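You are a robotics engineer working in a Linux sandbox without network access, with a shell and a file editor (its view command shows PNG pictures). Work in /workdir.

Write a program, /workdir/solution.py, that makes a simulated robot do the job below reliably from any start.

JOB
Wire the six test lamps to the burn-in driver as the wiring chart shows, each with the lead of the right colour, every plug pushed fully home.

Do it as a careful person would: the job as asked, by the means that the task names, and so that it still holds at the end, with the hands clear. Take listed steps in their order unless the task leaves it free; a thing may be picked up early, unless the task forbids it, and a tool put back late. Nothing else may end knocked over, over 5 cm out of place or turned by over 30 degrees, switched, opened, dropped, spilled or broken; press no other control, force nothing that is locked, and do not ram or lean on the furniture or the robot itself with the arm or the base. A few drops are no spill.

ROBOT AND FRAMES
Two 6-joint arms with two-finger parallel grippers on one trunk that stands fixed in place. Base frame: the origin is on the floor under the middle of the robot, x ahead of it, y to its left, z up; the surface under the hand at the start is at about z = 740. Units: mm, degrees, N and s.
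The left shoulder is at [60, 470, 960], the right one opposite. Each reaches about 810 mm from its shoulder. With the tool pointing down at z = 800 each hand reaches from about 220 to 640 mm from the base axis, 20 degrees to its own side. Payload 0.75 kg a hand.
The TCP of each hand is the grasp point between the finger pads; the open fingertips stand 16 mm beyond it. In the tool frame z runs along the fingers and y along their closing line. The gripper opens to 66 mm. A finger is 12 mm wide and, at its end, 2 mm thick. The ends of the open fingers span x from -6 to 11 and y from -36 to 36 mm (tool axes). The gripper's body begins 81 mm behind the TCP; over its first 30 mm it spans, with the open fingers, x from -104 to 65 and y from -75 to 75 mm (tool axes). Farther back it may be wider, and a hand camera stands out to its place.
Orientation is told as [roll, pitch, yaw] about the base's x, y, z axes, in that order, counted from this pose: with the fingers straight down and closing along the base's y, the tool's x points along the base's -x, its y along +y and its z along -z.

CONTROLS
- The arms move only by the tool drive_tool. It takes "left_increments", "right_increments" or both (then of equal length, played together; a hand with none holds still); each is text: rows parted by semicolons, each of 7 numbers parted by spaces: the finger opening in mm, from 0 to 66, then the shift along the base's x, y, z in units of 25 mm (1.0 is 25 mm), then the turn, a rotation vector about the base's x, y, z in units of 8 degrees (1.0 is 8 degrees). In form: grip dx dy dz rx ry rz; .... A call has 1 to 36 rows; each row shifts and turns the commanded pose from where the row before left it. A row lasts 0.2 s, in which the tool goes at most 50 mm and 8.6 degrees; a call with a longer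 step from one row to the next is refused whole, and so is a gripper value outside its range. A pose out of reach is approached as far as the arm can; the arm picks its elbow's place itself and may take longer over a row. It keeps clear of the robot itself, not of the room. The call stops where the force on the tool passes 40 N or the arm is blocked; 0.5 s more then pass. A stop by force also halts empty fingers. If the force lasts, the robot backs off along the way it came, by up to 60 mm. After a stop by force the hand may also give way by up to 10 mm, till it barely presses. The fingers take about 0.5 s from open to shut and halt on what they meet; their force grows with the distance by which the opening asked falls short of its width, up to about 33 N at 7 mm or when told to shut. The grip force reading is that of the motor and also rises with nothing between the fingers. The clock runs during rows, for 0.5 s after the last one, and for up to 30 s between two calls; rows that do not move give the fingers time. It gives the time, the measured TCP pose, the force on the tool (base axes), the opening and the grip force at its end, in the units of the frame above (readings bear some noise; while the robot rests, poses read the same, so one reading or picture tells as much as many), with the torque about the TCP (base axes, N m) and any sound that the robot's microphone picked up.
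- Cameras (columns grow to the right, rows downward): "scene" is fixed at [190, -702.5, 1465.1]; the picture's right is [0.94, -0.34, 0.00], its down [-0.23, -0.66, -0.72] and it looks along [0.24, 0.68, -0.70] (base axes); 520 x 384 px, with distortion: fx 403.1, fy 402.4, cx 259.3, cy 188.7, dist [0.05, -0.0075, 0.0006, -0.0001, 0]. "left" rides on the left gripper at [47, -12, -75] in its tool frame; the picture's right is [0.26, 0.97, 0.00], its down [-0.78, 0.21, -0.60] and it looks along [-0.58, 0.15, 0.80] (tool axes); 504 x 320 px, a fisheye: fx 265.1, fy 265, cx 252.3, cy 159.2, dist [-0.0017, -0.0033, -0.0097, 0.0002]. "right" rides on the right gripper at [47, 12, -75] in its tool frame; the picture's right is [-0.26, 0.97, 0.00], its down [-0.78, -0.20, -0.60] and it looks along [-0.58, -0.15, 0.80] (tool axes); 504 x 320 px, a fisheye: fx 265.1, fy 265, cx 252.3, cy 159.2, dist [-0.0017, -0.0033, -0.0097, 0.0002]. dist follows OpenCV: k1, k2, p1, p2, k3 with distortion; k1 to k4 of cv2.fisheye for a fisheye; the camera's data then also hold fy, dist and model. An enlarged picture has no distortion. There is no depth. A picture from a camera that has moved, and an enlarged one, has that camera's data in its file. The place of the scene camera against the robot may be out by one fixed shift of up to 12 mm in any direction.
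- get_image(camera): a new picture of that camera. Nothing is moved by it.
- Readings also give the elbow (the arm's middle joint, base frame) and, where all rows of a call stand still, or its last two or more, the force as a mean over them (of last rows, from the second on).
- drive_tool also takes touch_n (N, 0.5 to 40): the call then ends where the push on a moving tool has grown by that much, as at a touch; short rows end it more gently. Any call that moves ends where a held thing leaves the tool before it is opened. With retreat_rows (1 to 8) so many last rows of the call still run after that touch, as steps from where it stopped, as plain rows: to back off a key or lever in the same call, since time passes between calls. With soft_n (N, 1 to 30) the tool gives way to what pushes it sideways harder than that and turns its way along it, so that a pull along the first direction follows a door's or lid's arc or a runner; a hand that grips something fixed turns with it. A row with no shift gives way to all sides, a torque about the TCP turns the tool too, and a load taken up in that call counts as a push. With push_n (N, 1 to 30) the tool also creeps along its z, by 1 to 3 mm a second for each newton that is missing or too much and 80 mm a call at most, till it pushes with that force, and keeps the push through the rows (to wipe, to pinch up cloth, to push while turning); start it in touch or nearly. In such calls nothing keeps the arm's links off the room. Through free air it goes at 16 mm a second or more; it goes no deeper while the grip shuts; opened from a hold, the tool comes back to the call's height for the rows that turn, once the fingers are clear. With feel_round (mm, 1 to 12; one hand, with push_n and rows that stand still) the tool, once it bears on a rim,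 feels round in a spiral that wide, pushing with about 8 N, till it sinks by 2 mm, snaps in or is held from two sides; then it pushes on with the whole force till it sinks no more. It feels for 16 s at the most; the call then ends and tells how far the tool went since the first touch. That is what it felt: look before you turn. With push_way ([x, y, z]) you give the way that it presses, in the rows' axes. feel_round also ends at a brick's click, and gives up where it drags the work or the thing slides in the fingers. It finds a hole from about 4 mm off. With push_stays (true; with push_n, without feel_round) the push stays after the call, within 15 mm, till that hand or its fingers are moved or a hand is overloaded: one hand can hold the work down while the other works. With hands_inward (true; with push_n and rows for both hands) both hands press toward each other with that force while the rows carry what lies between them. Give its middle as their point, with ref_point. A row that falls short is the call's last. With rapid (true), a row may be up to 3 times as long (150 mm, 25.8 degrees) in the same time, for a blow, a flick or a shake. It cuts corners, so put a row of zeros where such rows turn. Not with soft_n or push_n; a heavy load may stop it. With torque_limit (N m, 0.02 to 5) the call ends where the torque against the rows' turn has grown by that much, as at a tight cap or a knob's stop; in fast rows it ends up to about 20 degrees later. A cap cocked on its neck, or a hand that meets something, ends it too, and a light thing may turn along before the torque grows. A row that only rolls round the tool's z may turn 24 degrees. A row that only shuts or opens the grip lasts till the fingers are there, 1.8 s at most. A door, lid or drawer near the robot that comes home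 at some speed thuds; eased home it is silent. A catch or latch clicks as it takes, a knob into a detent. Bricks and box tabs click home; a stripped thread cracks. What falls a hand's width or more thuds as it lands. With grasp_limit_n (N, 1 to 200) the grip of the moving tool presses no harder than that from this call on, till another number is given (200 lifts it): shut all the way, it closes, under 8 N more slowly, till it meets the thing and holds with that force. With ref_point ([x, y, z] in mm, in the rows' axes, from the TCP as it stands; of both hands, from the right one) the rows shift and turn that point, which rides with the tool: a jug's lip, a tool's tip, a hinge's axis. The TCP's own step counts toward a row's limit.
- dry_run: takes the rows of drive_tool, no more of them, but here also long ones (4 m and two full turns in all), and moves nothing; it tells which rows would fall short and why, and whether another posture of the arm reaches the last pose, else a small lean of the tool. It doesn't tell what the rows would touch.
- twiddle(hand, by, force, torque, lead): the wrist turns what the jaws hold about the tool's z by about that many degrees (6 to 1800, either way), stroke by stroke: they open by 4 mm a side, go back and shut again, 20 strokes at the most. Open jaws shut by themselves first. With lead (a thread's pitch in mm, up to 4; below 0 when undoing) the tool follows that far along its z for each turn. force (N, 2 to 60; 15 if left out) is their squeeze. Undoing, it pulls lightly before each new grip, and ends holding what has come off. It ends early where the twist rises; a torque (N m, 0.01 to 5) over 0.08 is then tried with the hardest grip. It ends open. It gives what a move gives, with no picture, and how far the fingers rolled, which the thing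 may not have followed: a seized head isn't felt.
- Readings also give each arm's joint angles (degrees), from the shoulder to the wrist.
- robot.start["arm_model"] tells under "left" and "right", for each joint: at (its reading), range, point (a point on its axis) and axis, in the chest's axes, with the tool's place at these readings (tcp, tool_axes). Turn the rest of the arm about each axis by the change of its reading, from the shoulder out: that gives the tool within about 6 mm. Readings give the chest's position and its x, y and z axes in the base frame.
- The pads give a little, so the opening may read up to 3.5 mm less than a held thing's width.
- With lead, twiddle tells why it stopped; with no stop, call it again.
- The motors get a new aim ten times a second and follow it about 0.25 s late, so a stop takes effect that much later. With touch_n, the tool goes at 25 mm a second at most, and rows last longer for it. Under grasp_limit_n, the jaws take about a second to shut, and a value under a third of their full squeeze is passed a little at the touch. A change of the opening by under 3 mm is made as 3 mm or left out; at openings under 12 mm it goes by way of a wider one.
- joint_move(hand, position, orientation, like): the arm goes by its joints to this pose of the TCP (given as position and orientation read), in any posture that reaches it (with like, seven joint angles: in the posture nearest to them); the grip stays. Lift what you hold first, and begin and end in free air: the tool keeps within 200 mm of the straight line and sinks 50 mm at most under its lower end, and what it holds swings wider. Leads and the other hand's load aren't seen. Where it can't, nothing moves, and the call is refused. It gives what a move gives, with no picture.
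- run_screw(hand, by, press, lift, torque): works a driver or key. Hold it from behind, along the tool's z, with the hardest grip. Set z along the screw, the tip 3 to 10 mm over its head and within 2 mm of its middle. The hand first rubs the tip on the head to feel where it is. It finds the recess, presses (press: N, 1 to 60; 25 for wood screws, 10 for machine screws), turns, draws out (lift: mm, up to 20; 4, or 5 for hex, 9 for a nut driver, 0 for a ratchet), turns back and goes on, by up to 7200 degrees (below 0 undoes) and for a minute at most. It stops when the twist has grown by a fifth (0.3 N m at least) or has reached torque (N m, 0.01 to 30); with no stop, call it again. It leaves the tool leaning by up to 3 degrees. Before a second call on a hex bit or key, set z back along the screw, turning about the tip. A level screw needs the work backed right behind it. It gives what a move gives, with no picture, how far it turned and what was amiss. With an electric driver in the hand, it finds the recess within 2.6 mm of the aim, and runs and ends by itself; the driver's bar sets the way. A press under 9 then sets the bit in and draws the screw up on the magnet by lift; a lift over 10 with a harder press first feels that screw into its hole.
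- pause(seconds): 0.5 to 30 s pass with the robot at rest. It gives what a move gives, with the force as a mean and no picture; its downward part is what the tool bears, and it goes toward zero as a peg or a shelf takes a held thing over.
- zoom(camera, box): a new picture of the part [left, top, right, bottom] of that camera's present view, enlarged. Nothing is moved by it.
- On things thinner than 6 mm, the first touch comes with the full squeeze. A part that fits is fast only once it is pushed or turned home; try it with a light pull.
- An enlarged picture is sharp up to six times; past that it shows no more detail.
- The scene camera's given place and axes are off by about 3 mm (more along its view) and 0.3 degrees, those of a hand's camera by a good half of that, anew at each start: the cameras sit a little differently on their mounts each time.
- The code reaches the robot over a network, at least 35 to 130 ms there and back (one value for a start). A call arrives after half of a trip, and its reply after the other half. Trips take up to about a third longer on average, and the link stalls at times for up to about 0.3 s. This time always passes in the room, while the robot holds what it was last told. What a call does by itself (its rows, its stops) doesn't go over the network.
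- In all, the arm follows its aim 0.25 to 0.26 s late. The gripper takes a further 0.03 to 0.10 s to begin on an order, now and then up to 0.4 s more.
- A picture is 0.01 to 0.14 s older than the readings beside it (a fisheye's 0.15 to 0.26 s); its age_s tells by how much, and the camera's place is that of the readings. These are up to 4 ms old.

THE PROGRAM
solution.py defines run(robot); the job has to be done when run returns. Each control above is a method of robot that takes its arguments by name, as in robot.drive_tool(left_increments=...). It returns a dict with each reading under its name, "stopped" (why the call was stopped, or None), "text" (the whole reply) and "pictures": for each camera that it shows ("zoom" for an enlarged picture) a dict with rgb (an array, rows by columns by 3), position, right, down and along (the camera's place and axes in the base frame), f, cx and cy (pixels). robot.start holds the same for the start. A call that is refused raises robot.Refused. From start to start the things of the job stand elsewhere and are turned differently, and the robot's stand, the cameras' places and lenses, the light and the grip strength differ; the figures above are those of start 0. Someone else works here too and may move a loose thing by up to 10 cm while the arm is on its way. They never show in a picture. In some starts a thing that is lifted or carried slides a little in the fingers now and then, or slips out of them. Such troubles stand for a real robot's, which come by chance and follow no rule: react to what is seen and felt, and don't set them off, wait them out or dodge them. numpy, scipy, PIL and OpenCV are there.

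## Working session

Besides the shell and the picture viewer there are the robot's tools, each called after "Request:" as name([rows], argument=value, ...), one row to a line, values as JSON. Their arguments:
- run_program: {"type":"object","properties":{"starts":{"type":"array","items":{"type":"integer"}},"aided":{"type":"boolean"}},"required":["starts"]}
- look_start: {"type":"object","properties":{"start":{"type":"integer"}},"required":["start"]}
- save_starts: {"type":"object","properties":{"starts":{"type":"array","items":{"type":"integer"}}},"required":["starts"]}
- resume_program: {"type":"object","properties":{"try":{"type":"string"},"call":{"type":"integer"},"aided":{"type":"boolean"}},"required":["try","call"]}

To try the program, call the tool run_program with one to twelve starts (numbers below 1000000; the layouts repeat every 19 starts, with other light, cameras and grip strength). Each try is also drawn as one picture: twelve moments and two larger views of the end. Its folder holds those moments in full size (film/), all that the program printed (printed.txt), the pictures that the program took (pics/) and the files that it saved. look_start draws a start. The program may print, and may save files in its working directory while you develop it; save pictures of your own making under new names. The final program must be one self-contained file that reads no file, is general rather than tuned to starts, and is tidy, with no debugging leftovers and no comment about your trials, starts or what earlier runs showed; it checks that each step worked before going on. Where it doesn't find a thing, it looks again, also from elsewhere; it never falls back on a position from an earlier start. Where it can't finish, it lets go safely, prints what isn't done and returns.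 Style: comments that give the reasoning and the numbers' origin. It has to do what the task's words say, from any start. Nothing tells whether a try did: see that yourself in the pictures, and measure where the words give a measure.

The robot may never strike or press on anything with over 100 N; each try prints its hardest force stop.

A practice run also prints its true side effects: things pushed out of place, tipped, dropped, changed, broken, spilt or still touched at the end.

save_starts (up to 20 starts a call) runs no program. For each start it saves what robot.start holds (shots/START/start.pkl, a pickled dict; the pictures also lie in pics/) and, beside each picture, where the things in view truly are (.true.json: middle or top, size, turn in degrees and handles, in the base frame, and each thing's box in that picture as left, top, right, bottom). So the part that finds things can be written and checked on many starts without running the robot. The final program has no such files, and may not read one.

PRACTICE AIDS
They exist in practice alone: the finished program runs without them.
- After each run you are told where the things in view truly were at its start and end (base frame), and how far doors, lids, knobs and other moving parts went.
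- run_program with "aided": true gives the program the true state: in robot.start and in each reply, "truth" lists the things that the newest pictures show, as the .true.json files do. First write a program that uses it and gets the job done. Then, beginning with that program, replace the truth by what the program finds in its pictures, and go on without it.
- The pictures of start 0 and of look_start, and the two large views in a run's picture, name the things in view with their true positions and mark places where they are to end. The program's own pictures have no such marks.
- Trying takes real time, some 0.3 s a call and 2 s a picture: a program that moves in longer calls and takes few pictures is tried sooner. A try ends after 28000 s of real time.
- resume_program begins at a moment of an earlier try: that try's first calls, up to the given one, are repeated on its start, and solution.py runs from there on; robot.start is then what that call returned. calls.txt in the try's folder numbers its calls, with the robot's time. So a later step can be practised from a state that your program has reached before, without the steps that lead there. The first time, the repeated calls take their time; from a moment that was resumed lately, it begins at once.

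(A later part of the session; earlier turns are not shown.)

Request:
run_program(starts=[131,150,1007,1010,1011,1012,1013,1016,1019,1023,1024,1025], aided=true)

```text
start 131: the program ran to its end; ended at 1085 s after 822 calls; force stops 0; side effects: none; picture: runs/032_start131/film.png
truly, at the start (base frame, mm): red lead middle [286.0, 128.0, 743.0]; red plug middle [413.0, 133.0, 747.0], turned -101.0 degrees; red plug middle [401.0, 74.0, 747.0], turned -101.0 degrees; yellow lead middle [321.0, 246.0, 743.0]; yellow plug middle [445.0, 273.0, 747.0], turned -91.0 degrees; yellow plug middle [444.0, 213.0, 747.0], turned -91.0 degrees; blue lead middle [292.0, -44.0, 744.0]; blue plug middle [400.0, 23.0, 747.0], turned -74.0 degrees; blue plug middle [419.0, -33.0, 747.0], turned -75.0 degrees; white lead middle [316.0, -368.0, 743.0]; white plug middle [442.0, -355.0, 747.0], turned -98.0 degrees; white plug middle [434.0, -414.0, 747.0], turned -98.0 degrees; green lead middle [294.0, -77.0, 744.0]; green plug middle [420.0, -79.0, 747.0], turned -106.0 degrees; green plug middle [407.0, -137.0, 747.0], turned -100.0 degrees; black lead middle [361.0, -189.0, 743.0]
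truly, at the end (base frame, mm): red lead middle [401.0, 131.0, 762.0]; red plug middle [517.0, 220.0, 785.0], turned -90.0 degrees; red plug middle [517.0, 50.0, 785.0], turned -90.0 degrees; yellow lead middle [450.0, 16.0, 775.0]; yellow plug middle [517.0, 140.0, 785.0], turned -90.0 degrees; yellow plug middle [517.0, 10.0, 785.0], turned -89.0 degrees; blue lead middle [435.0, 130.0, 763.0]; blue plug middle [517.0, 300.0, 785.0], turned -90.0 degrees; blue plug middle [517.0, -30.0, 785.0], turned -92.0 degrees; white lead middle [409.0, -196.0, 783.0]; white plug middle [517.0, -70.0, 785.0], turned -90.0 degrees; white plug middle [517.0, -320.0, 785.0], turned -90.0 degrees; green lead middle [423.0, -246.0, 758.0]; green plug middle [517.0, -110.0, 785.0], turned -89.0 degrees; green plug middle [517.0, -400.0, 785.0], turned -90.0 degrees; black lead middle [406.0, -198.0, 765.0]
#495 the left arm stopped: stopped in row 1 (left hand): the held thing left the tool; the commanded pose is now th
#823 All twelve plugs are home.
#823 t 1085.4 real 2659 heard [] snaps 12

start 150: the program ran to its end; ended at 1981 s after 1426 calls; force stops 3, the hardest at 41 N; side effects: none; picture: runs/032_start150/film.png
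truly, at the start (base frame, mm): red lead middle [286.0, 128.0, 743.0]; red plug middle [413.0, 133.0, 747.0], turned -101.0 degrees; red plug middle [401.0, 74.0, 747.0], turned -101.0 degrees; yellow lead middle [321.0, 246.0, 743.0]; yellow plug middle [445.0, 273.0, 747.0], turned -91.0 degrees; yellow plug middle [444.0, 213.0, 747.0], turned -91.0 degrees; blue lead middle [292.0, -44.0, 744.0]; blue plug middle [400.0, 23.0, 747.0], turned -74.0 degrees; blue plug middle [419.0, -33.0, 747.0], turned -75.0 degrees; white lead middle [316.0, -368.0, 743.0]; white plug middle [442.0, -355.0, 747.0], turned -98.0 degrees; white plug middle [434.0, -414.0, 747.0], turned -98.0 degrees; green lead middle [294.0, -77.0, 744.0]; green plug middle [420.0, -79.0, 747.0], turned -106.0 degrees; green plug middle [407.0, -137.0, 747.0], turned -100.0 degrees; black lead middle [361.0, -189.0, 743.0]
truly, at the end (base frame, mm): red lead middle [400.0, 131.0, 764.0]; red plug middle [517.0, 220.0, 785.0], turned -90.0 degrees; yellow lead middle [397.0, 73.0, 766.0]; yellow plug middle [517.0, 140.0, 785.0], turned -90.0 degrees; blue lead middle [434.0, 130.0, 764.0]; white lead middle [411.0, -194.0, 768.0]; white plug middle [516.0, -320.0, 785.0], turned -92.0 degrees; green lead middle [369.0, -272.0, 761.0]; green plug middle [330.0, -112.0, 753.0], turned -62.0 degrees; green plug middle [517.0, -400.0, 785.0], turned 90.0 degrees; black lead middle [403.0, -165.0, 770.0]; black plug middle [516.0, -150.0, 785.0], turned -89.0 degrees; black plug middle [516.0, -240.0, 785.0], turned -91.0 degrees; red filter middle [410.0, 661.0, 746.0], turned -90.0 degrees; spot reflector middle [505.0, 661.0, 757.0], turned -90.0 degrees; blue filter middle [410.0, 743.0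, 746.0], turned -90.0 degrees
#497 the left arm stopped: stopped in row 2 (left hand): the held thing left the tool; the commanded pose is now th
#526 the plug did not go home in socket B
#772 the right arm stopped: stopped in row 2 (right hand): the held thing left the tool; the commanded pose is now 
#811 the plug did not go home in socket 4
#830 the plug did not go home in socket 4
#879 the plug did not go home in socket 5
#885 the plug did not come out of socket 5
#921 the fingers closed to 2.0 mm, which is no plug
#938 the fingers closed to 26.5 mm, which is no plug
#962 the right arm stopped: stopped in row 8 (right hand): the force on the tool passed its limit at 40 N (the read
#1008 the plug has slid too far in the fingers
#1028 a green plug was not found on the mat
#1037 the plug did not go home in socket 5
#1040 the fingers closed to 0.0 mm, which is no plug
#1088 the lead is caught fast
#1135 the lead is caught fast
#1175 the fingers do not get down beside the green plug
#1221 the lead is caught fast
#1275 a green plug was not found on the mat
#1284 the plug did not go home in socket F
#1287 the fingers closed to 0.0 mm, which is no plug
#1426 the robot refused a call: dev time limit
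#1427 Not done: no plug is home in 5.
#1427 t 1980.8 real 4550 heard ['pop', 'pop'] snaps 13

start 1007: the program ran to its end; ended at 945 s after 723 calls; force stops 0; side effects: none; picture: runs/032_start1007/film.png
truly, at the start (base frame, mm): red lead middle [332.0, 166.0, 745.0]; red plug middle [446.0, 146.0, 747.0], turned -117.0 degrees; red plug middle [445.0, 91.0, 747.0], turned -116.0 degrees; yellow lead middle [291.0, 231.0, 744.0]; yellow plug middle [430.0, 257.0, 747.0], turned -90.0 degrees; yellow plug middle [395.0, 195.0, 747.0], turned -84.0 degrees; blue lead middle [348.0, 21.0, 743.0]; blue plug middle [473.0, 45.0, 747.0], turned -93.0 degrees; blue plug middle [470.0, -15.0, 747.0], turned -93.0 degrees; white lead middle [271.0, -367.0, 743.0]; white plug middle [387.0, -314.0, 747.0], turned -79.0 degrees; white plug middle [398.0, -374.0, 747.0], turned -79.0 degrees; green lead middle [358.0, -130.0, 743.0]; green plug middle [483.0, -103.0, 747.0], turned -91.0 degrees; green plug middle [480.0, -163.0, 747.0], turned -92.0 degrees; black lead middle [276.0, -220.0, 760.0]
truly, at the end (base frame, mm): red lead middle [402.0, 136.0, 758.0]; red plug middle [517.0, 220.0, 785.0], turned -90.0 degrees; red plug middle [517.0, 50.0, 784.0], turned -92.0 degrees; yellow lead middle [397.0, 73.0, 767.0]; yellow plug middle [517.0, 140.0, 785.0], turned -91.0 degrees; yellow plug middle [517.0, 10.0, 785.0], turned -90.0 degrees; blue lead middle [432.0, 135.0, 767.0]; blue plug middle [517.0, 300.0, 785.0], turned -89.0 degrees; blue plug middle [517.0, -30.0, 785.0], turned -91.0 degrees; white lead middle [412.0, -199.0, 763.0]; white plug middle [517.0, -70.0, 785.0], turned -90.0 degrees; white plug middle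 [517.0, -320.0, 785.0], turned -90.0 degrees; green lead middle [421.0, -256.0, 765.0]; green plug middle [517.0, -111.0, 785.0], turned -89.0 degrees; green plug middle [517.0, -400.0, 785.0], turned -91.0 degrees; black lead middle [412.0, -213.0, 766.0]
#456 the left arm stopped: out of reach
#535 the fingers do not get down beside the yellow plug
#724 All twelve plugs are home.
#724 t 945.3 real 2285 heard [] snaps 12

start 1010: the program ran to its end; ended at 818 s after 602 calls; force stops 0; side effects: none; picture: runs/032_start1010/film.png
truly, at the start (base frame, mm): red lead middle [359.0, 145.0, 743.0]; red plug middle [482.0, 176.0, 747.0], turned -89.0 degrees; red plug middle [483.0, 116.0, 747.0], turned -90.0 degrees; yellow lead middle [284.0, 313.0, 743.0]; yellow plug middle [409.0, 296.0, 747.0], turned -111.0 degrees; yellow plug middle [387.0, 240.0, 747.0], turned -112.0 degrees; blue lead middle [324.0, 29.0, 744.0]; blue plug middle [451.0, 48.0, 747.0], turned -96.0 degrees; blue plug middle [443.0, -12.0, 747.0], turned -97.0 degrees; white lead middle [338.0, -368.0, 743.0]; white plug middle [457.0, -348.0, 747.0], turned -94.0 degrees; white plug middle [465.0, -409.0, 747.0], turned -101.0 degrees; green lead middle [302.0, -39.0, 744.0]; green plug middle [423.0, -50.0, 747.0], turned -109.0 degrees; green plug middle [413.0, -110.0, 747.0], turned -111.0 degrees; black lead middle [328.0, -228.0, 745.0]
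truly, at the end (base frame, mm): red lead middle [402.0, 131.0, 759.0]; red plug middle [517.0, 220.0, 785.0], turned -90.0 degrees; red plug middle [517.0, 50.0, 785.0], turned -90.0 degrees; yellow lead middle [427.0, 49.0, 768.0]; yellow plug middle [517.0, 140.0, 785.0], turned -90.0 degrees; yellow plug middle [516.0, 9.0, 784.0], turned -85.0 degrees; blue lead middle [430.0, 134.0, 767.0]; blue plug middle [517.0, 299.0, 785.0], turned -88.0 degrees; white lead middle [440.0, -190.0, 775.0]; white plug middle [517.0, -320.0, 785.0], turned -91.0 degrees; green lead middle [421.0, -254.0, 763.0]; green plug middle [517.0, -400.0, 785.0], turned -91.0 degrees; black lead middle [407.0, -181.0, 761.0]; red filter middle [410.0, 661.0, 746.0], turned -90.0 degrees; spot reflector middle [505.0, 661.0, 757.0], turned -90.0 degrees; blue filter middle [410.0, 743.0, 746.0], turned -90.0 degrees
#603 All twelve plugs are home.
#603 t 817.8 real 2130 heard [] snaps 12

start 1011: the program ran to its end; ended at 889 s after 649 calls; force stops 0; side effects: none; picture: runs/032_start1011/film.png
truly, at the start (base frame, mm): red lead middle [318.0, 196.0, 745.0]; red plug middle [434.0, 167.0, 747.0], turned -125.0 degrees; red plug middle [418.0, 107.0, 747.0], turned -124.0 degrees; yellow lead middle [324.0, 213.0, 744.0]; yellow plug middle [434.0, 279.0, 747.0], turned -75.0 degrees; yellow plug middle [444.0, 232.0, 747.0], turned -62.0 degrees; blue lead middle [274.0, -38.0, 743.0]; blue plug middle [390.0, 20.0, 747.0], turned -73.0 degrees; blue plug middle [395.0, -23.0, 747.0], turned -70.0 degrees; white lead middle [332.0, -401.0, 745.0]; white plug middle [434.0, -325.0, 747.0], turned 134.0 degrees; white plug middle [438.0, -373.0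, 748.0], turned 89.0 degrees; green lead middle [349.0, -112.0, 743.0]; green plug middle [470.0, -75.0, 747.0], turned -82.0 degrees; green plug middle [474.0, -135.0, 747.0], turned -90.0 degrees; black lead middle [297.0, -259.0, 743.0]
truly, at the end (base frame, mm): red lead middle [404.0, 118.0, 761.0]; red plug middle [517.0, 50.0, 785.0], turned -89.0 degrees; yellow lead middle [400.0, 89.0, 763.0]; yellow plug middle [517.0, 140.0, 785.0], turned -90.0 degrees; yellow plug middle [517.0, 10.0, 785.0], turned -91.0 degrees; blue lead middle [431.0, 130.0, 770.0]; blue plug middle [516.0, 299.0, 785.0], turned -88.0 degrees; blue plug middle [517.0, -30.0, 785.0], turned -91.0 degrees; white lead middle [437.0, -200.0, 770.0]; white plug middle [517.0, -70.0, 785.0], turned 91.0 degrees; white plug middle [517.0, -320.0, 785.0], turned 90.0 degrees; green lead middle [421.0, -253.0, 763.0]; green plug middle [517.0, -110.0, 785.0], turned -90.0 degrees; green plug middle [517.0, -400.0, 785.0], turned -91.0 degrees; black lead middle [398.0, -183.0, 760.0]; black plug middle [517.0, -150.0, 785.0], turned -90.0 degrees
#650 All twelve plugs are home.
#650 t 888.6 real 2278 heard [] snaps 12

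start 1012: the program ran to its end; ended at 1927 s after 1534 calls; force stops 2, the hardest at 44 N; side effects: none; picture: runs/032_start1012/film.png
truly, at the start (base frame, mm): red lead middle [279.0, 146.0, 744.0]; red plug middle [401.0, 121.0, 747.0], turned -113.0 degrees; red plug middle [384.0, 75.0, 747.0], turned -112.0 degrees; yellow lead middle [324.0, 199.0, 744.0]; yellow plug middle [442.0, 247.0, 747.0], turned -81.0 degrees; yellow plug middle [449.0, 189.0, 747.0], turned -84.0 degrees; blue lead middle [308.0, -42.0, 744.0]; blue plug middle [421.0, 16.0, 747.0], turned -71.0 degrees; blue plug middle [434.0, -36.0, 747.0], turned -77.0 degrees; white lead middle [310.0, -356.0, 743.0]; white plug middle [437.0, -356.0, 747.0], turned -104.0 degrees; white plug middle [423.0, -414.0, 747.0], turned -104.0 degrees; green lead middle [293.0, -118.0, 744.0]; green plug middle [415.0, -106.0, 747.0], turned -98.0 degrees; green plug middle [416.0, -162.0, 747.0], turned -101.0 degrees; black lead middle [323.0, -250.0, 743.0]
truly, at the end (base frame, mm): red lead middle [402.0, 130.0, 754.0]; red plug middle [491.0, 29.0, 752.0], turned -128.0 degrees; red plug middle [306.0, 228.0, 748.0], turned 173.0 degrees; yellow lead middle [407.0, 103.0, 763.0]; yellow plug middle [516.0, 140.0, 785.0], turned -90.0 degrees; yellow plug middle [485.0, 13.0, 788.0], turned -111.0 degrees; blue lead middle [447.0, 129.0, 772.0]; blue plug middle [516.0, 299.0, 785.0], turned -87.0 degrees; blue plug middle [515.0, -30.0, 784.0], turned -92.0 degrees; white lead middle [442.0, -191.0, 774.0]; white plug middle [517.0, -70.0, 785.0], turned -90.0 degrees; white plug middle [517.0, -320.0, 785.0], turned -91.0 degrees; green lead middle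 [421.0, -255.0, 763.0]; green plug middle [517.0, -110.0, 785.0], turned -89.0 degrees; green plug middle [517.0, -400.0, 785.0], turned -91.0 degrees; black lead middle [398.0, -188.0, 758.0]
#97 the fingers closed to 0.0 mm, which is no plug
#602 the left arm stopped: stopped in row 8 (left hand): the force on the tool passed its limit at 44 N (the readin
#637 the fingers do not get down beside the red plug
#668 the lead is caught fast
#686 a red plug was not found on the mat
#695 the plug did not go home in socket 1
#698 the fingers closed to 0.0 mm, which is no plug
#777 the fingers do not get down beside the red plug
#810 the lead is caught fast
#841 the lead is caught fast
#925 the lead is caught fast
#999 the lead is caught fast
#1110 the lead is caught fast
#1203 the lead is caught fast
#1259 the lead is caught fast
#1288 the lead is caught fast
#1317 the lead is caught fast
#1329 the red plug lies out of reach
#1360 the red plug lies out of reach
#1398 the plug did not go home in socket 2
#1401 the fingers closed to 0.0 mm, which is no plug
#1529 the fingers do not get behind the plug in socket 2
#1534 the robot refused a call: dev time limit
#1535 Not done: no plug is home in 1, 2, B.
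#1535 t 1926.5 real 4410 heard ['pop', 'pop'] snaps 11

start 1013: the program ran to its end; ended at 780 s after 618 calls; force stops 0; side effects: none; picture: runs/032_start1013/film.png
truly, at the start (base frame, mm): red lead middle [327.0, 85.0, 745.0]; red plug middle [413.0, 176.0, 747.0], turned -58.0 degrees; red plug middle [449.0, 125.0, 747.0], turned -57.0 degrees; yellow lead middle [355.0, 255.0, 743.0]; yellow plug middle [478.0, 284.0, 747.0], turned -90.0 degrees; yellow plug middle [478.0, 224.0, 747.0], turned -91.0 degrees; blue lead middle [342.0, 101.0, 744.0]; blue plug middle [465.0, 55.0, 747.0], turned -124.0 degrees; blue plug middle [422.0, 6.0, 747.0], turned -122.0 degrees; white lead middle [356.0, -393.0, 743.0]; white plug middle [477.0, -353.0, 747.0], turned -85.0 degrees; white plug middle [481.0, -413.0, 747.0], turned -85.0 degrees; green lead middle [296.0, -81.0, 743.0]; green plug middle [423.0, -71.0, 747.0], turned -99.0 degrees; green plug middle [413.0, -131.0, 747.0], turned -99.0 degrees; black lead middle [361.0, -191.0, 743.0]
truly, at the end (base frame, mm): red lead middle [401.0, 131.0, 761.0]; red plug middle [517.0, 220.0, 785.0], turned -89.0 degrees; red plug middle [517.0, 50.0, 785.0], turned -90.0 degrees; yellow lead middle [397.0, 77.0, 765.0]; yellow plug middle [517.0, 140.0, 785.0], turned -90.0 degrees; yellow plug middle [516.0, 10.0, 785.0], turned -91.0 degrees; blue lead middle [430.0, 135.0, 772.0]; blue plug middle [517.0, 300.0, 785.0], turned -90.0 degrees; blue plug middle [517.0, -30.0, 785.0], turned -91.0 degrees; white lead middle [411.0, -195.0, 766.0]; white plug middle [517.0, -70.0, 785.0], turned -89.0 degrees; white plug middle [517.0, -320.0, 785.0], turned -90.0 degrees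; green lead middle [420.0, -254.0, 767.0]; green plug middle [517.0, -110.0, 785.0], turned -89.0 degrees; green plug middle [517.0, -400.0, 785.0], turned -90.0 degrees; black lead middle [399.0, -214.0, 760.0]
#278 the right arm stopped: stopped in row 2 (right hand): the held thing left the tool; the commanded pose is now 
#619 All twelve plugs are home.
#619 t 780.2 real 2023 heard [] snaps 12

start 1016: the program ran to its end; ended at 834 s after 666 calls; force stops 0; side effects: none; picture: runs/032_start1016/film.png
truly, at the start (base frame, mm): red lead middle [300.0, 114.0, 743.0]; red plug middle [434.0, 137.0, 747.0], turned -89.0 degrees; red plug middle [411.0, 67.0, 747.0], turned -94.0 degrees; yellow lead middle [360.0, 340.0, 743.0]; yellow plug middle [484.0, 316.0, 747.0], turned -115.0 degrees; yellow plug middle [459.0, 261.0, 747.0], turned -115.0 degrees; blue lead middle [315.0, 34.0, 743.0]; blue plug middle [441.0, 33.0, 747.0], turned -101.0 degrees; blue plug middle [430.0, -24.0, 747.0], turned -107.0 degrees; white lead middle [322.0, -406.0, 743.0]; white plug middle [440.0, -359.0, 747.0], turned -82.0 degrees; white plug middle [449.0, -418.0, 747.0], turned -82.0 degrees; green lead middle [364.0, -132.0, 743.0]; green plug middle [486.0, -97.0, 747.0], turned -87.0 degrees; green plug middle [488.0, -155.0, 747.0], turned -91.0 degrees; black lead middle [350.0, -169.0, 745.0]
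truly, at the end (base frame, mm): red lead middle [402.0, 134.0, 759.0]; red plug middle [516.0, 50.0, 785.0], turned -91.0 degrees; yellow lead middle [397.0, 73.0, 765.0]; yellow plug middle [517.0, 140.0, 785.0], turned -90.0 degrees; blue lead middle [431.0, 135.0, 762.0]; blue plug middle [516.0, 299.0, 785.0], turned -87.0 degrees; white lead middle [410.0, -196.0, 766.0]; white plug middle [516.0, -320.0, 784.0], turned -91.0 degrees; green lead middle [420.0, -254.0, 766.0]; green plug middle [517.0, -110.0, 784.0], turned -89.0 degrees; green plug middle [516.0, -401.0, 785.0], turned -88.0 degrees; black lead middle [397.0, -202.0, 761.0]; black plug middle [516.0, -151.0, 785.0], turned -88.0 degrees; black plug middle [517.0, -240.0, 785.0], turned -90.0 degrees; red filter middle [410.0, 661.0, 746.0], turned -90.0 degrees; spot reflector middle [505.0, 661.0, 757.0], turned -90.0 degrees
#610 the right arm stopped: stopped in row 2 (right hand): the held thing left the tool; the commanded pose is now 
#667 All twelve plugs are home.
#667 t 834.4 real 2119 heard [] snaps 12

start 1019: the program ran to its end; ended at 759 s after 607 calls; force stops 0; side effects: none; picture: runs/032_start1019/film.png
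truly, at the start (base frame, mm): red lead middle [288.0, 88.0, 744.0]; red plug middle [387.0, 165.0, 747.0], turned -66.0 degrees; red plug middle [415.0, 113.0, 747.0], turned -68.0 degrees; yellow lead middle [328.0, 260.0, 743.0]; yellow plug middle [447.0, 304.0, 747.0], turned -83.0 degrees; yellow plug middle [454.0, 244.0, 747.0], turned -83.0 degrees; blue lead middle [297.0, 23.0, 744.0]; blue plug middle [423.0, 41.0, 747.0], turned -93.0 degrees; blue plug middle [417.0, -19.0, 747.0], turned -96.0 degrees; white lead middle [289.0, -335.0, 744.0]; white plug middle [408.0, -337.0, 747.0], turned -107.0 degrees; white plug middle [410.0, -389.0, 747.0], turned -103.0 degrees; green lead middle [347.0, -89.0, 743.0]; green plug middle [472.0, -67.0, 747.0], turned -94.0 degrees; green plug middle [468.0, -127.0, 747.0], turned -94.0 degrees; black lead middle [322.0, -264.0, 744.0]
truly, at the end (base frame, mm): red lead middle [401.0, 132.0, 761.0]; red plug middle [517.0, 220.0, 785.0], turned -90.0 degrees; red plug middle [517.0, 50.0, 785.0], turned -91.0 degrees; yellow lead middle [397.0, 73.0, 765.0]; yellow plug middle [517.0, 140.0, 785.0], turned -90.0 degrees; yellow plug middle [517.0, 10.0, 785.0], turned -91.0 degrees; blue lead middle [433.0, 134.0, 763.0]; blue plug middle [517.0, 300.0, 785.0], turned -90.0 degrees; white lead middle [414.0, -203.0, 764.0]; white plug middle [517.0, -320.0, 784.0], turned -90.0 degrees; green lead middle [422.0, -244.0, 765.0]; green plug middle [517.0, -110.0, 785.0], turned -90.0 degrees; green plug middle [516.0, -400.0, 784.0], turned -91.0 degrees; black lead middle [397.0, -191.0, 759.0]; black plug middle [517.0, -150.0, 785.0], turned -90.0 degrees; black plug middle [517.0, -240.0, 785.0],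 turned -90.0 degrees
#187 the fingers do not get down beside the blue plug
#287 the left arm stopped: stopped in row 2 (left hand): the held thing left the tool; the commanded pose is now th
#608 All twelve plugs are home.
#608 t 758.9 real 1915 heard [] snaps 12

start 1023: the program ran to its end; ended at 1414 s after 1089 calls; force stops 3, the hardest at 41 N; side effects: none; picture: runs/032_start1023/film.png
truly, at the start (base frame, mm): red lead middle [293.0, 131.0, 743.0]; red plug middle [416.0, 165.0, 747.0], turned -88.0 degrees; red plug middle [418.0, 105.0, 747.0], turned -88.0 degrees; yellow lead middle [266.0, 308.0, 743.0]; yellow plug middle [386.0, 267.0, 747.0], turned -122.0 degrees; yellow plug middle [354.0, 216.0, 747.0], turned -122.0 degrees; blue lead middle [356.0, 3.0, 743.0]; blue plug middle [482.0, 25.0, 747.0], turned -94.0 degrees; blue plug middle [478.0, -35.0, 747.0], turned -94.0 degrees; white lead middle [337.0, -350.0, 743.0]; white plug middle [463.0, -335.0, 747.0], turned -97.0 degrees; white plug middle [456.0, -394.0, 747.0], turned -97.0 degrees; green lead middle [358.0, -145.0, 744.0]; green plug middle [472.0, -103.0, 747.0], turned -83.0 degrees; green plug middle [487.0, -144.0, 747.0], turned -83.0 degrees; black lead middle [350.0, -177.0, 745.0]
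truly, at the end (base frame, mm): red lead middle [402.0, 137.0, 759.0]; red plug middle [517.0, 220.0, 785.0], turned -90.0 degrees; red plug middle [517.0, 50.0, 785.0], turned -90.0 degrees; yellow lead middle [407.0, 67.0, 767.0]; yellow plug middle [517.0, 140.0, 785.0], turned -90.0 degrees; yellow plug middle [516.0, 9.0, 785.0], turned -86.0 degrees; blue lead middle [433.0, 135.0, 763.0]; blue plug middle [517.0, 300.0, 785.0], turned -89.0 degrees; blue plug middle [517.0, -30.0, 785.0], turned -91.0 degrees; white lead middle [411.0, -198.0, 769.0]; white plug middle [517.0, -320.0, 785.0], turned -90.0 degrees; green lead middle [434.0, -264.0, 779.0]; green plug middle [517.0, -110.0, 785.0], turned 89.0 degrees; green plug middle [517.0, -400.0, 785.0], turned -91.0 degrees; black lead middle [417.0, -216.0, 770.0]; black plug middle [516.0, -240.0, 785.0], turned -90.0 degrees
#316 the left arm stopped: stopped in row 1 (left hand): the held thing left the tool; the commanded pose is now th
#406 the plug did not go home in socket 2
#437 the fingers do not get down beside the yellow plug
#458 the plug does not lie in the fingers as it should
#713 the lead is caught fast
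#826 the fingers do not get down beside the green plug
#883 the right arm stopped: stopped in row 12 (right hand): the force on the tool passed its limit at 40 N (the rea
#1001 the plug did not go home in socket 1
#1004 the fingers closed to 0.0 mm, which is no plug
#1090 All twelve plugs are home.
#1090 t 1414.0 real 3228 heard ['pop', 'pop', 'pop'] snaps 15

start 1024: the program ran to its end; ended at 1000 s after 776 calls; force stops 0; side effects: none; picture: runs/032_start1024/film.png
truly, at the start (base frame, mm): red lead middle [286.0, 128.0, 743.0]; red plug middle [413.0, 133.0, 747.0], turned -101.0 degrees; red plug middle [401.0, 74.0, 747.0], turned -101.0 degrees; yellow lead middle [321.0, 246.0, 743.0]; yellow plug middle [445.0, 274.0, 747.0], turned -91.0 degrees; yellow plug middle [444.0, 213.0, 747.0], turned -91.0 degrees; blue lead middle [292.0, -44.0, 744.0]; blue plug middle [400.0, 23.0, 747.0], turned -74.0 degrees; blue plug middle [419.0, -33.0, 747.0], turned -75.0 degrees; white lead middle [316.0, -368.0, 743.0]; white plug middle [443.0, -355.0, 747.0], turned -98.0 degrees; white plug middle [434.0, -414.0, 747.0], turned -98.0 degrees; green lead middle [294.0, -77.0, 744.0]; green plug middle [420.0, -79.0, 747.0], turned -106.0 degrees; green plug middle [407.0, -137.0, 747.0], turned -100.0 degrees; black lead middle [361.0, -189.0, 743.0]
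truly, at the end (base frame, mm): red lead middle [400.0, 134.0, 766.0]; red plug middle [517.0, 50.0, 785.0], turned -90.0 degrees; yellow lead middle [398.0, 81.0, 765.0]; yellow plug middle [517.0, 10.0, 784.0], turned 92.0 degrees; blue lead middle [438.0, 132.0, 766.0]; blue plug middle [517.0, 300.0, 785.0], turned -90.0 degrees; blue plug middle [517.0, -30.0, 785.0], turned -93.0 degrees; white lead middle [442.0, -192.0, 772.0]; white plug middle [517.0, -70.0, 785.0], turned -90.0 degrees; white plug middle [516.0, -319.0, 784.0], turned -92.0 degrees; green lead middle [420.0, -252.0, 761.0]; green plug middle [516.0, -110.0, 784.0], turned -88.0 degrees; green plug middle [517.0, -400.0, 785.0], turned -90.0 degrees; black lead middle [397.0, -201.0, 760.0]; black plug middle [517.0, -150.0, 785.0], turned -90.0 degrees; black plug middle [517.0, -240.0, 785.0], turned -90.0 degrees
#422 the left arm stopped: stopped in row 2 (left hand): the held thing left the tool; the commanded pose is now th
#441 the left arm stopped: stopped in row 2 (left hand): the held thing left the tool; the commanded pose is now th
#492 the left arm stopped: stopped in row 2 (left hand): the held thing left the tool; the commanded pose is now th
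#509 the left arm stopped: stopped in row 2 (left hand): the held thing left the tool; the commanded pose is now th
#777 All twelve plugs are home.
#777 t 999.5 real 2547 heard [] snaps 12

start 1025: the program ran to its end; ended at 723 s after 556 calls; force stops 0; side effects: none; picture: runs/032_start1025/film.png
truly, at the start (base frame, mm): red lead middle [314.0, 170.0, 743.0]; red plug middle [440.0, 181.0, 747.0], turned -99.0 degrees; red plug middle [431.0, 121.0, 747.0], turned -99.0 degrees; yellow lead middle [308.0, 255.0, 743.0]; yellow plug middle [430.0, 290.0, 747.0], turned -87.0 degrees; yellow plug middle [432.0, 230.0, 747.0], turned -87.0 degrees; blue lead middle [364.0, 91.0, 743.0]; blue plug middle [494.0, 92.0, 747.0], turned -108.0 degrees; blue plug middle [475.0, 35.0, 747.0], turned -108.0 degrees; white lead middle [327.0, -371.0, 743.0]; white plug middle [437.0, -308.0, 747.0], turned -74.0 degrees; white plug middle [454.0, -366.0, 747.0], turned -74.0 degrees; green lead middle [311.0, -153.0, 744.0]; green plug middle [431.0, -107.0, 747.0], turned -81.0 degrees; green plug middle [435.0, -165.0, 747.0], turned -86.0 degrees; black lead middle [324.0, -228.0, 744.0]
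truly, at the end (base frame, mm): red lead middle [401.0, 135.0, 760.0]; red plug middle [517.0, 220.0, 785.0], turned -90.0 degrees; red plug middle [517.0, 50.0, 785.0], turned -91.0 degrees; yellow lead middle [398.0, 72.0, 764.0]; yellow plug middle [517.0, 140.0, 785.0], turned -90.0 degrees; yellow plug middle [517.0, 10.0, 785.0], turned -90.0 degrees; blue lead middle [431.0, 134.0, 770.0]; blue plug middle [517.0, 300.0, 785.0], turned -90.0 degrees; white lead middle [415.0, -204.0, 766.0]; white plug middle [517.0, -320.0, 785.0], turned -90.0 degrees; green lead middle [420.0, -248.0, 768.0]; green plug middle [517.0, -400.0, 785.0], turned -91.0 degrees; black lead middle [397.0, -193.0, 760.0]; red filter middle [410.0, 661.0, 746.0], turned -90.0 degrees; spot reflector middle [505.0, 661.0, 757.0], turned -90.0 degrees; blue filter middle [410.0, 743.0, 746.0], turned -90.0 degrees
#557 All twelve plugs are home.
#557 t 722.5 real 1828 heard [] snaps 12
```

```bash
cd /workdir && ls && wc -l src/* && cat src/p7_job.py
```

```text
pics
runs
shots
solution.py
src
start0
tmp
tools
  164 src/p1_base.py
  216 src/p2_arm.py
  276 src/p3_rig.py
  176 src/p4_plug.py
   46 src/p5_outline.py
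  464 src/p6_hand.py
  421 src/p7_job.py
 1763 total
# ---------------------------------------------------------------- the job

TRIES = 36    # for each lead; it takes two if all goes well
PATIENCE = 6  # steps in vain at one plug before its lead is lifted out by the other end


class Job:
    """Decides which plug goes next and with which hand, and keeps track of what is done."""

    def __init__(self, robot):
        left, right = Arm(robot, "left"), Arm(robot, "right")
        left.other, right.other = right, left
        self.hands = [Hand(left), Hand(right)]
        self.busy = None       # the hand that is over the work
        self.colours = {}      # socket: the colour that the chart wants there
        self.holes = {}        # socket: its place
        self.loose = {}        # socket: its plug as last seen
        self.lying_on = {}     # colour: the colours of the leads that lie across this one
        self.entered = set()   # sockets that a pin has been put to
        self.home = {}         # socket: how far its plug seemed to stand out when just pushed home
        self.doubtful = set()  # sockets in which a plug may hang without being home
        self.tries = dict.fromkeys(COLOURS, 0)
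        self.history = {name: [] for name in GLYPHS}  # "lost", "draw", a grasp, or "held"

    def use(self, hand):
        """One hand works at a time; the other waits at its rest."""
        if self.busy not in (None, hand):
            self.busy.travel(self.busy.arm.rest)
        self.busy = hand
        return hand

    def attempt(self, step, *arguments, times=1):
        """Run a step till it works, at most so many times; tell whether it did."""
        for _ in range(times):
            try:
                step(*arguments)
                return True
            except Setback as trouble:
                print(trouble)
                if self.busy:
                    self.busy.recover()
        return False

    def survey(self, hand):
        self.use(hand).arm.grip = 66.0
        hand.sockets.survey()

    def learn_wiring(self):
        chart = read_chart(self.use(hand).sockets for hand in self.hands[::-1])
        print("chart:", chart)
        for colour, names in chart.items():
            for name in names:
                sockets = self.hand_for(name).sockets
                if name in sockets.along:
                    self.colours[name], self.holes[name] = colour, sockets.hole(name)
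                    guess = sockets.point(100, sockets.along[name], HALF_WIDTH)
                    self.loose[name] = Plug(colour, guess, 0.0, 0.0)

    @functools.cache
    def hand_for(self, name):
        return min(self.hands, key=lambda hand: hand.best_lean(name))

    def open_sockets(self, colour=None):
        return [name for name, wanted in self.colours.items()
                if name not in self.home and colour in (None, wanted)]

    def loose_ends(self, colour):
        return len(self.open_sockets(colour))

    def spots(self, gap):
        """Places to look at that cover a strip of the mat, from right to left."""
        return [self.hands[int(along <= 0)].sockets.point(gap, along, HALF_WIDTH)
                for along in range(-360, 361, 120)]

    def view(self, spot, liked):
        hand = self.use(min(self.hands, key=lambda h: h.viewpoint(spot)[0] - 1.5 * (h is liked)))
        hand.face(spot)
        return TableView([hand.arm.look()], hand.sockets)

    def new_plugs(self, view, colour, known=()):
        """The plugs of a colour in a view that are neither known nor in a socket."""
        seated = [view.sockets.hole(name) - gap * X for name in self.entered for gap in (10, 25, 40)
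                  if self.colours[name] == colour and name in view.sockets.along]

        def new(plug):
            eye = view.eye(plug.middle)
            sight = unit(plug.middle - eye)
            return (all(np.linalg.norm(np.cross(sight, place - eye)) > 10 for place in seated)
                    and all(np.linalg.norm(plug.middle - other.middle) > 25 for other in known))

        return list(filter(new, view.plugs(colour)))

    def allot(self, colour, plugs):
        """{socket: plug}. Of two ends the left one goes left, so the cable makes no loop."""
        names = sorted(self.open_sockets(colour), key=lambda name: self.holes[name][1])
        apart = [[np.linalg.norm(self.loose[name].middle - plug.middle) for plug in plugs]
                 for name in names]
        pairs = {names[i]: plugs[k] for i, k in zip(*linear_sum_assignment(apart))}
        if len(pairs) == 2:
            left = sum(direction(plug.heading + 90) for plug in pairs.values())
            pairs = dict(zip(names, sorted(pairs.values(), key=lambda plug: plug.middle @ left)))
        self.loose.update(pairs)
        return pairs

    def expect(self, name, place):
        self.loose[name] = self.loose[name]._replace(middle=place)

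    def scan(self):
        """Learn where the loose plugs are, and which lead lies on which."""
        hands = sorted(self.hands, key=lambda hand: hand is not self.busy)
        views = [self.use(hand).view_half() for hand in hands]
        for colour in filter(self.open_sockets, COLOURS):
            # Each arm has its own errors, so a lead is taken from the one that sees it better.
            plugs, view = max(((self.new_plugs(view, colour)[:2], view) for view in views),
                              key=lambda seen: sum(1000 + seen[1].sockets.arm.side * plug.middle[1]
                                                   for plug in seen[0]))
            self.lying_on[colour] = set().union(*map(view.lying_on, plugs))
            TRACE("scan", colour, plugs, self.lying_on[colour])
            if len(plugs) == 1:  # one that hides is taken to be beside its twin
                plugs.append(plugs[0]._replace(middle=plugs[0].middle + Y))
            self.allot(colour, plugs)

    def find(self, name):
        """Look for a lead's loose plugs: where one was, from either side of that, else anywhere.

        Gives the sockets whose plugs were found.
        """
        colour, last, plugs = self.colours[name], self.loose[name].middle, []
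        spots = [last + aside * Y for aside in (0, 60, -60)]
        spots += sorted((spot for gap in (50, 150, 250) for spot in self.spots(gap)),
                        key=lambda spot: np.linalg.norm(spot - last))
        for count, spot in enumerate(spots):
            if min(hand.viewpoint(spot)[0] for hand in self.hands) < 5:
                plugs += self.new_plugs(self.view(spot, self.hand_for(name)), colour, plugs)
            if len(plugs) >= self.loose_ends(colour) or (plugs and count > 5):
                break
        found = set(self.allot(colour, plugs))
        hanging = self.entered.intersection(self.open_sockets(colour)) - found
        self.doubtful |= hanging
        if hanging or not found:
            self.tries[colour] += 2
            self.history[name] += ["lost"] * 3
            raise Setback(f"a {colour} plug was not found on the mat")
        return found

    def partner(self, name):
        """The socket for the other end of the same lead."""
        return next((other for other, colour in self.colours.items()
                     if other != name and colour == self.colours[name]), name)

    def harm(self, first, later):
        """How much harder the plug for one socket is to take once another socket is filled."""
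        hole, moved, plug = self.holes[first], self.loose[first], self.loose[later]
        before, after = moved.middle - plug.middle, hole - plug.middle
        way, on_top = np.linalg.norm(hole - moved.middle), self.lying_on.get(moved.colour, ())
        # A cable leaves its socket straight toward the robot, stiff at first and ever softer.
        harm = np.exp((40 - after[0]) / 45 - (after[1] / (24 + 0.15 * abs(after[0]))) ** 4)
        if later == self.partner(first):
            # An end that goes far swings the other one round; across it, it makes a loop.
            left = direction(plug.heading + 90)
            harm += way / 1000 + 0.5 * ((before @ left) * (after @ left) < 0)
        elif before[1] * after[1] < 0:  # a slack cable drags over others; don't bury a taut one
            harm += 0.4 * (0.57 - abs(hole[1] - self.holes[self.partner(first)][1]) / CABLE)
        # A lead drags along what lies on it, and hooked round that, it hauls in its other end.
        if on_top and plug.colour in (moved.colour, *on_top):
            harm += (way / 280) ** 2
        return harm

    def next_socket(self, among=GLYPHS):
        """The first of the order that does the least harm in all and leaves few leads half done."""
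        names = frozenset(name for name in self.open_sockets()
                          if self.tries[self.colours[name]] < TRIES)
        harm = {pair: self.harm(*pair) for pair in itertools.permutations(names, 2)}

        def cost(name, left):
            return sum(harm[name, later] for later in left - {name}) + least(left - {name})

        @functools.cache
        def least(left):
            begun = 2 * len({self.colours[name] for name in left}) - len(left)
            return 0.1 * begun + min((cost(name, left) for name in left), default=0.0)

        choices = sorted(names.intersection(among))
        return min(choices, key=lambda name: (name not in self.doubtful, cost(name, names)),
                   default=None)

    def choose_grasp(self, name, plug, onward=True, hands=None):
        """(cost, hand, pitch, skew) of the easiest grasp, other than those that failed."""
        options = []
        for hand, pitch in itertools.product(hands or self.hands, PITCHES):
            then = hand.best_roll(name, pitch)[0] if onward else 0.0
            options += [(then + hand.grasp_cost(plug, pitch, skew)
                         + 0.5 * self.history[name].count((hand, pitch, skew)), hand, pitch, skew)
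                        for skew in SKEWS if then < np.inf]
        return min(options, key=lambda option: option[0], default=(np.inf, None, 0, 0))

    def turn_round(self, name, plug):
        """Lay a plug that cannot go in as it lies nearer to its socket, with the pin forward."""
        cost, hand, pitch, skew = self.choose_grasp(name, plug, onward=False)
        self.history[name].append((hand, pitch, skew))
        if cost > 8:
            raise Setback(f"the {plug.colour} plug lies out of reach")
        way = self.holes[name] - plug.middle
        wanted = plug.middle + (way[0] - 110) * X + np.clip(way[1], -80, 80) * Y
        spot = self.use(hand).view_half().free_spot(plug.colour, wanted)
        spot[2] = hand.sockets.table + HALF_WIDTH
        TRACE("turn", hand, pitch, spot)
        hand.take(plug, pitch, skew)
        hand.lay_down(grasp_pose(spot, 0.0, pitch))
        self.expect(name, spot)
        self.history[name].append("held")

    def hemmed_in(self, name):
        plug = self.loose[name]
        return (plug.clutter > 25 or self.busy.crowding(plug.middle, self.home) > 1
                or self.choose_grasp(name, plug)[0] > 3)

    def missed(self, name, steps):
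        """Whether a plug was lost or a grasp failed within so many of the last steps."""
        return any(step not in ("draw", "held") for step in self.history[name][-steps:])

    def draw(self, name):
        """Draw a plug into the open if it needs it, at most twice in a row; tell whether it did."""
        plug, history = self.loose[name], self.history[name]
        if (self.missed(name, 1) or self.hemmed_in(name)) and history[-2:] != ["draw", "draw"]:
            history.append("draw")
            if self.busy.draw_clear(plug, self.home, self.holes[name][1]):
                self.expect(name, plug.middle - 50 * direction(plug.heading))
                return True
        return False

    def landing(self, name, hand):
        """Where and which way round the far end comes down when a lead is lifted out.

        It goes well to the side, so that the slack of its own cable does not fall on it.
        """
        hole = self.holes[name]
        span = self.holes[self.partner(name)][1] - hole[1]
        wanted = hole - 130 * X + np.copysign(np.clip(abs(span), 150, 290), span) * Y
        spot = self.use(hand).view_half().free_spot(self.colours[name], wanted)
        return spot, np.clip((spot[1] - hole[1]) / 6, -30, 30)

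    def land(self, name, spot, heading):
        """Lay down the far end of the hanging lead whose plug for this socket is in the hand."""
        self.busy.land(spot, heading)
        self.expect(self.partner(name), spot)
        self.history[self.partner(name)] = []

    def note_home(self, name):
        self.home[name], self.history[name] = np.nan, []
        self.home[name] = self.use(self.hand_for(name)).inspect(name)

    def look_in(self, name):
        """After a failure at a socket: see whether a plug hangs in it."""
        if np.isfinite(self.use(self.hand_for(name)).inspect(name)):
            self.entered.add(name)
            self.doubtful.add(name)

    def insert(self, name):
        colour = self.colours[name]
        self.entered.add(name)
        if not self.attempt(self.busy.plug_in, name):
            self.look_in(name)
            return
        self.note_home(name)
        if not self.loose_ends(colour) and any(map(self.loose_ends, self.lying_on.get(colour, ()))):
            self.scan()  # it has dragged those along

    def fill(self, name):
        """Put one of a lead's loose plugs into its socket, or just make it easier to take."""
        colour, found = self.colours[name], self.find(name)
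        tired = {end for end in found if len(self.history[end]) >= PATIENCE}
        trapped = self.loose_ends(colour) == 2 and len(found - tired) < 2
        if trapped:  # lifted by the lamp's end, it comes down midway, where both hands reach
            name = min(found, key=lambda end: (end in tired, self.hemmed_in(end), end in OUTLETS))
        else:
            name = self.next_socket(found)
        plug = self.loose[name]
        cost, hand, pitch, skew = self.choose_grasp(name, plug)
        TRACE("fill", self, name, plug, cost, pitch, skew, hand, self.busy.crowding(plug.middle, self.home))
        if self.draw(name):
            return
        if cost > 5:
            self.turn_round(name, plug)
            return
        insist = self.missed(name, 3)
        self.history[name].append((hand, pitch, skew))
        landing = trapped and self.landing(name, hand)
        self.use(hand).take(plug, pitch, skew, insist)
        self.history[name].append("held")
        if landing:
            hand.lift_out()
            self.land(name, *landing)
        self.insert(name)

    def reseat(self, name):
        """Push a plug that hangs in its socket; if it will not go home, set it in afresh."""
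        hand = self.use(self.hand_for(name))
        self.doubtful.discard(name)
        self.home.pop(name, None)
        if self.attempt(hand.push_again, name):
            self.note_home(name)
        elif self.attempt(hand.pull_out, name, 4):
            self.insert(name)
        else:
            self.entered.discard(name)
            self.look_in(name)

    def start_over(self, name):
        """Unplug a lead whose other end is trapped or will not reach, free it, and plug it in."""
        hand = self.hand_for(name)
        self.history[self.partner(name)] = []
        landing = self.landing(name, hand)
        del self.home[name]
        self.doubtful.add(name)
        hand.pull_out(name, 0)
        self.doubtful.remove(name)
        hand.lift_out()
        self.land(name, *landing)
        self.insert(name)

    def hooked(self):
        """The outer sockets of two crossing leads that would be too short if they were hooked.

        They would then have to reach from all four sockets to one point.
        """
        for colour, other in itertools.permutations(self.lying_on, 2):
            ends = sorted((self.holes[name][1], name)
                          for name in self.open_sockets(colour) + self.open_sockets(other))
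            if other in self.lying_on[colour] and len(ends) == 4:
                places, names = zip(*ends)
                if sum(places[2:]) - sum(places[:2]) > 1.5 * CABLE:
                    return names[-1], names[0]
        return None

    def lift_apart(self, names):
        """Each hand takes the plug for one of these sockets; they rise together, then go apart.

        Ends that hang free unwind by themselves, whereas a pull on the mat would draw a knot.
        """
        middle = np.mean([self.loose[name].middle[1] for name in names])
        for hand, name in zip(self.hands, names):
            cost, _, pitch, skew = self.choose_grasp(name, self.loose[name], hands=[hand])
            if cost > 5:
                raise Setback(f"the {self.colours[name]} plug lies out of reach")
            self.busy = hand
            hand.take(self.loose[name], pitch, skew)
            hand.travel(hand.aloft(hand.sockets.point(190, middle + 170 * hand.arm.side, 0), 95),
                        free=False)
        for height, hand in itertools.product((240, 390, CABLE + 100), self.hands):
            under = hand.sockets.point(120, middle + 130 * hand.arm.side, 0)
            hand.arm.move(hand.aloft(under, height), step=20, free=False)
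        for out, hand in itertools.product((300, 450), self.hands):
            if not hand.pull(hand.aloft(hand.sockets.point(120, out * hand.arm.side, 0)), 25):
                raise Setback("two leads are knotted together")
            TRACE("shot", hand)

    def part(self, names):
        """Part two hooked leads, and plug in the ends by which they were held."""
        self.use(None)
        spots = [(self.loose[name].middle + self.loose[self.partner(name)].middle) / 2
                 for name in names]  # inside its own loop, each has left the mat bare
        parted = self.attempt(self.lift_apart, names)
        for hand, name, spot in zip(self.hands, names, spots):
            self.busy = hand
            spot = hand.sockets.point(130, spot[1], HALF_WIDTH)
            if parted and self.attempt(self.land, name, spot, -30 * hand.arm.side):
                self.attempt(self.insert, name)
            hand.recover()
            self.attempt(self.use, None)

    def check(self, name):
        """Push a plug again unless it looks as it did; two looks agree to about 1 mm."""
        if not self.use(self.hand_for(name)).inspect(name) < min(self.home[name] + 1.5, 4.0):
            self.reseat(name)

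    def prepare(self):
        for hand in self.hands:
            self.attempt(hand.travel, hand.arm.rest, times=2)
        if all(self.attempt(self.survey, hand, times=3) for hand in self.hands):
            if self.attempt(self.learn_wiring, times=2):
                self.attempt(self.scan, times=2)

    def wire(self):
        for _ in range(3):
            if names := self.hooked():
                TRACE("state", self)
                self.attempt(self.part, names)
                self.attempt(self.scan, times=2)
        for _ in range(3):
            while name := self.next_socket():
                TRACE("state", self)
                if name in self.doubtful:
                    self.attempt(self.reseat, name)
                elif len(self.history[name]) >= PATIENCE and self.partner(name) in self.home:
                    self.attempt(self.start_over, self.partner(name))
                else:
                    self.attempt(self.fill, name)
                self.tries[self.colours[name]] += 1
            # A cable may have pulled at a plug since it went in, so all are looked over.
            done = sorted(self.home, key=lambda name: -self.busy.arm.side * self.holes[name][1])
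            for name in done:
                self.attempt(self.check, name)
            if len(self.home) == len(done):
                break


def run(robot):
    job = Job(robot)
    try:
        job.prepare()
        job.wire()
    except robot.Refused as refusal:
        print("the robot refused a call:", refusal)
        if job.busy:
            job.busy.recover()
    job.attempt(job.use, None, times=3)
    missing = [name for name in GLYPHS if name not in job.home]
    print(f"Not done: no plug is home in {', '.join(missing)}." if missing
          else "All twelve plugs are home.")
    TRACE("end", job)
```

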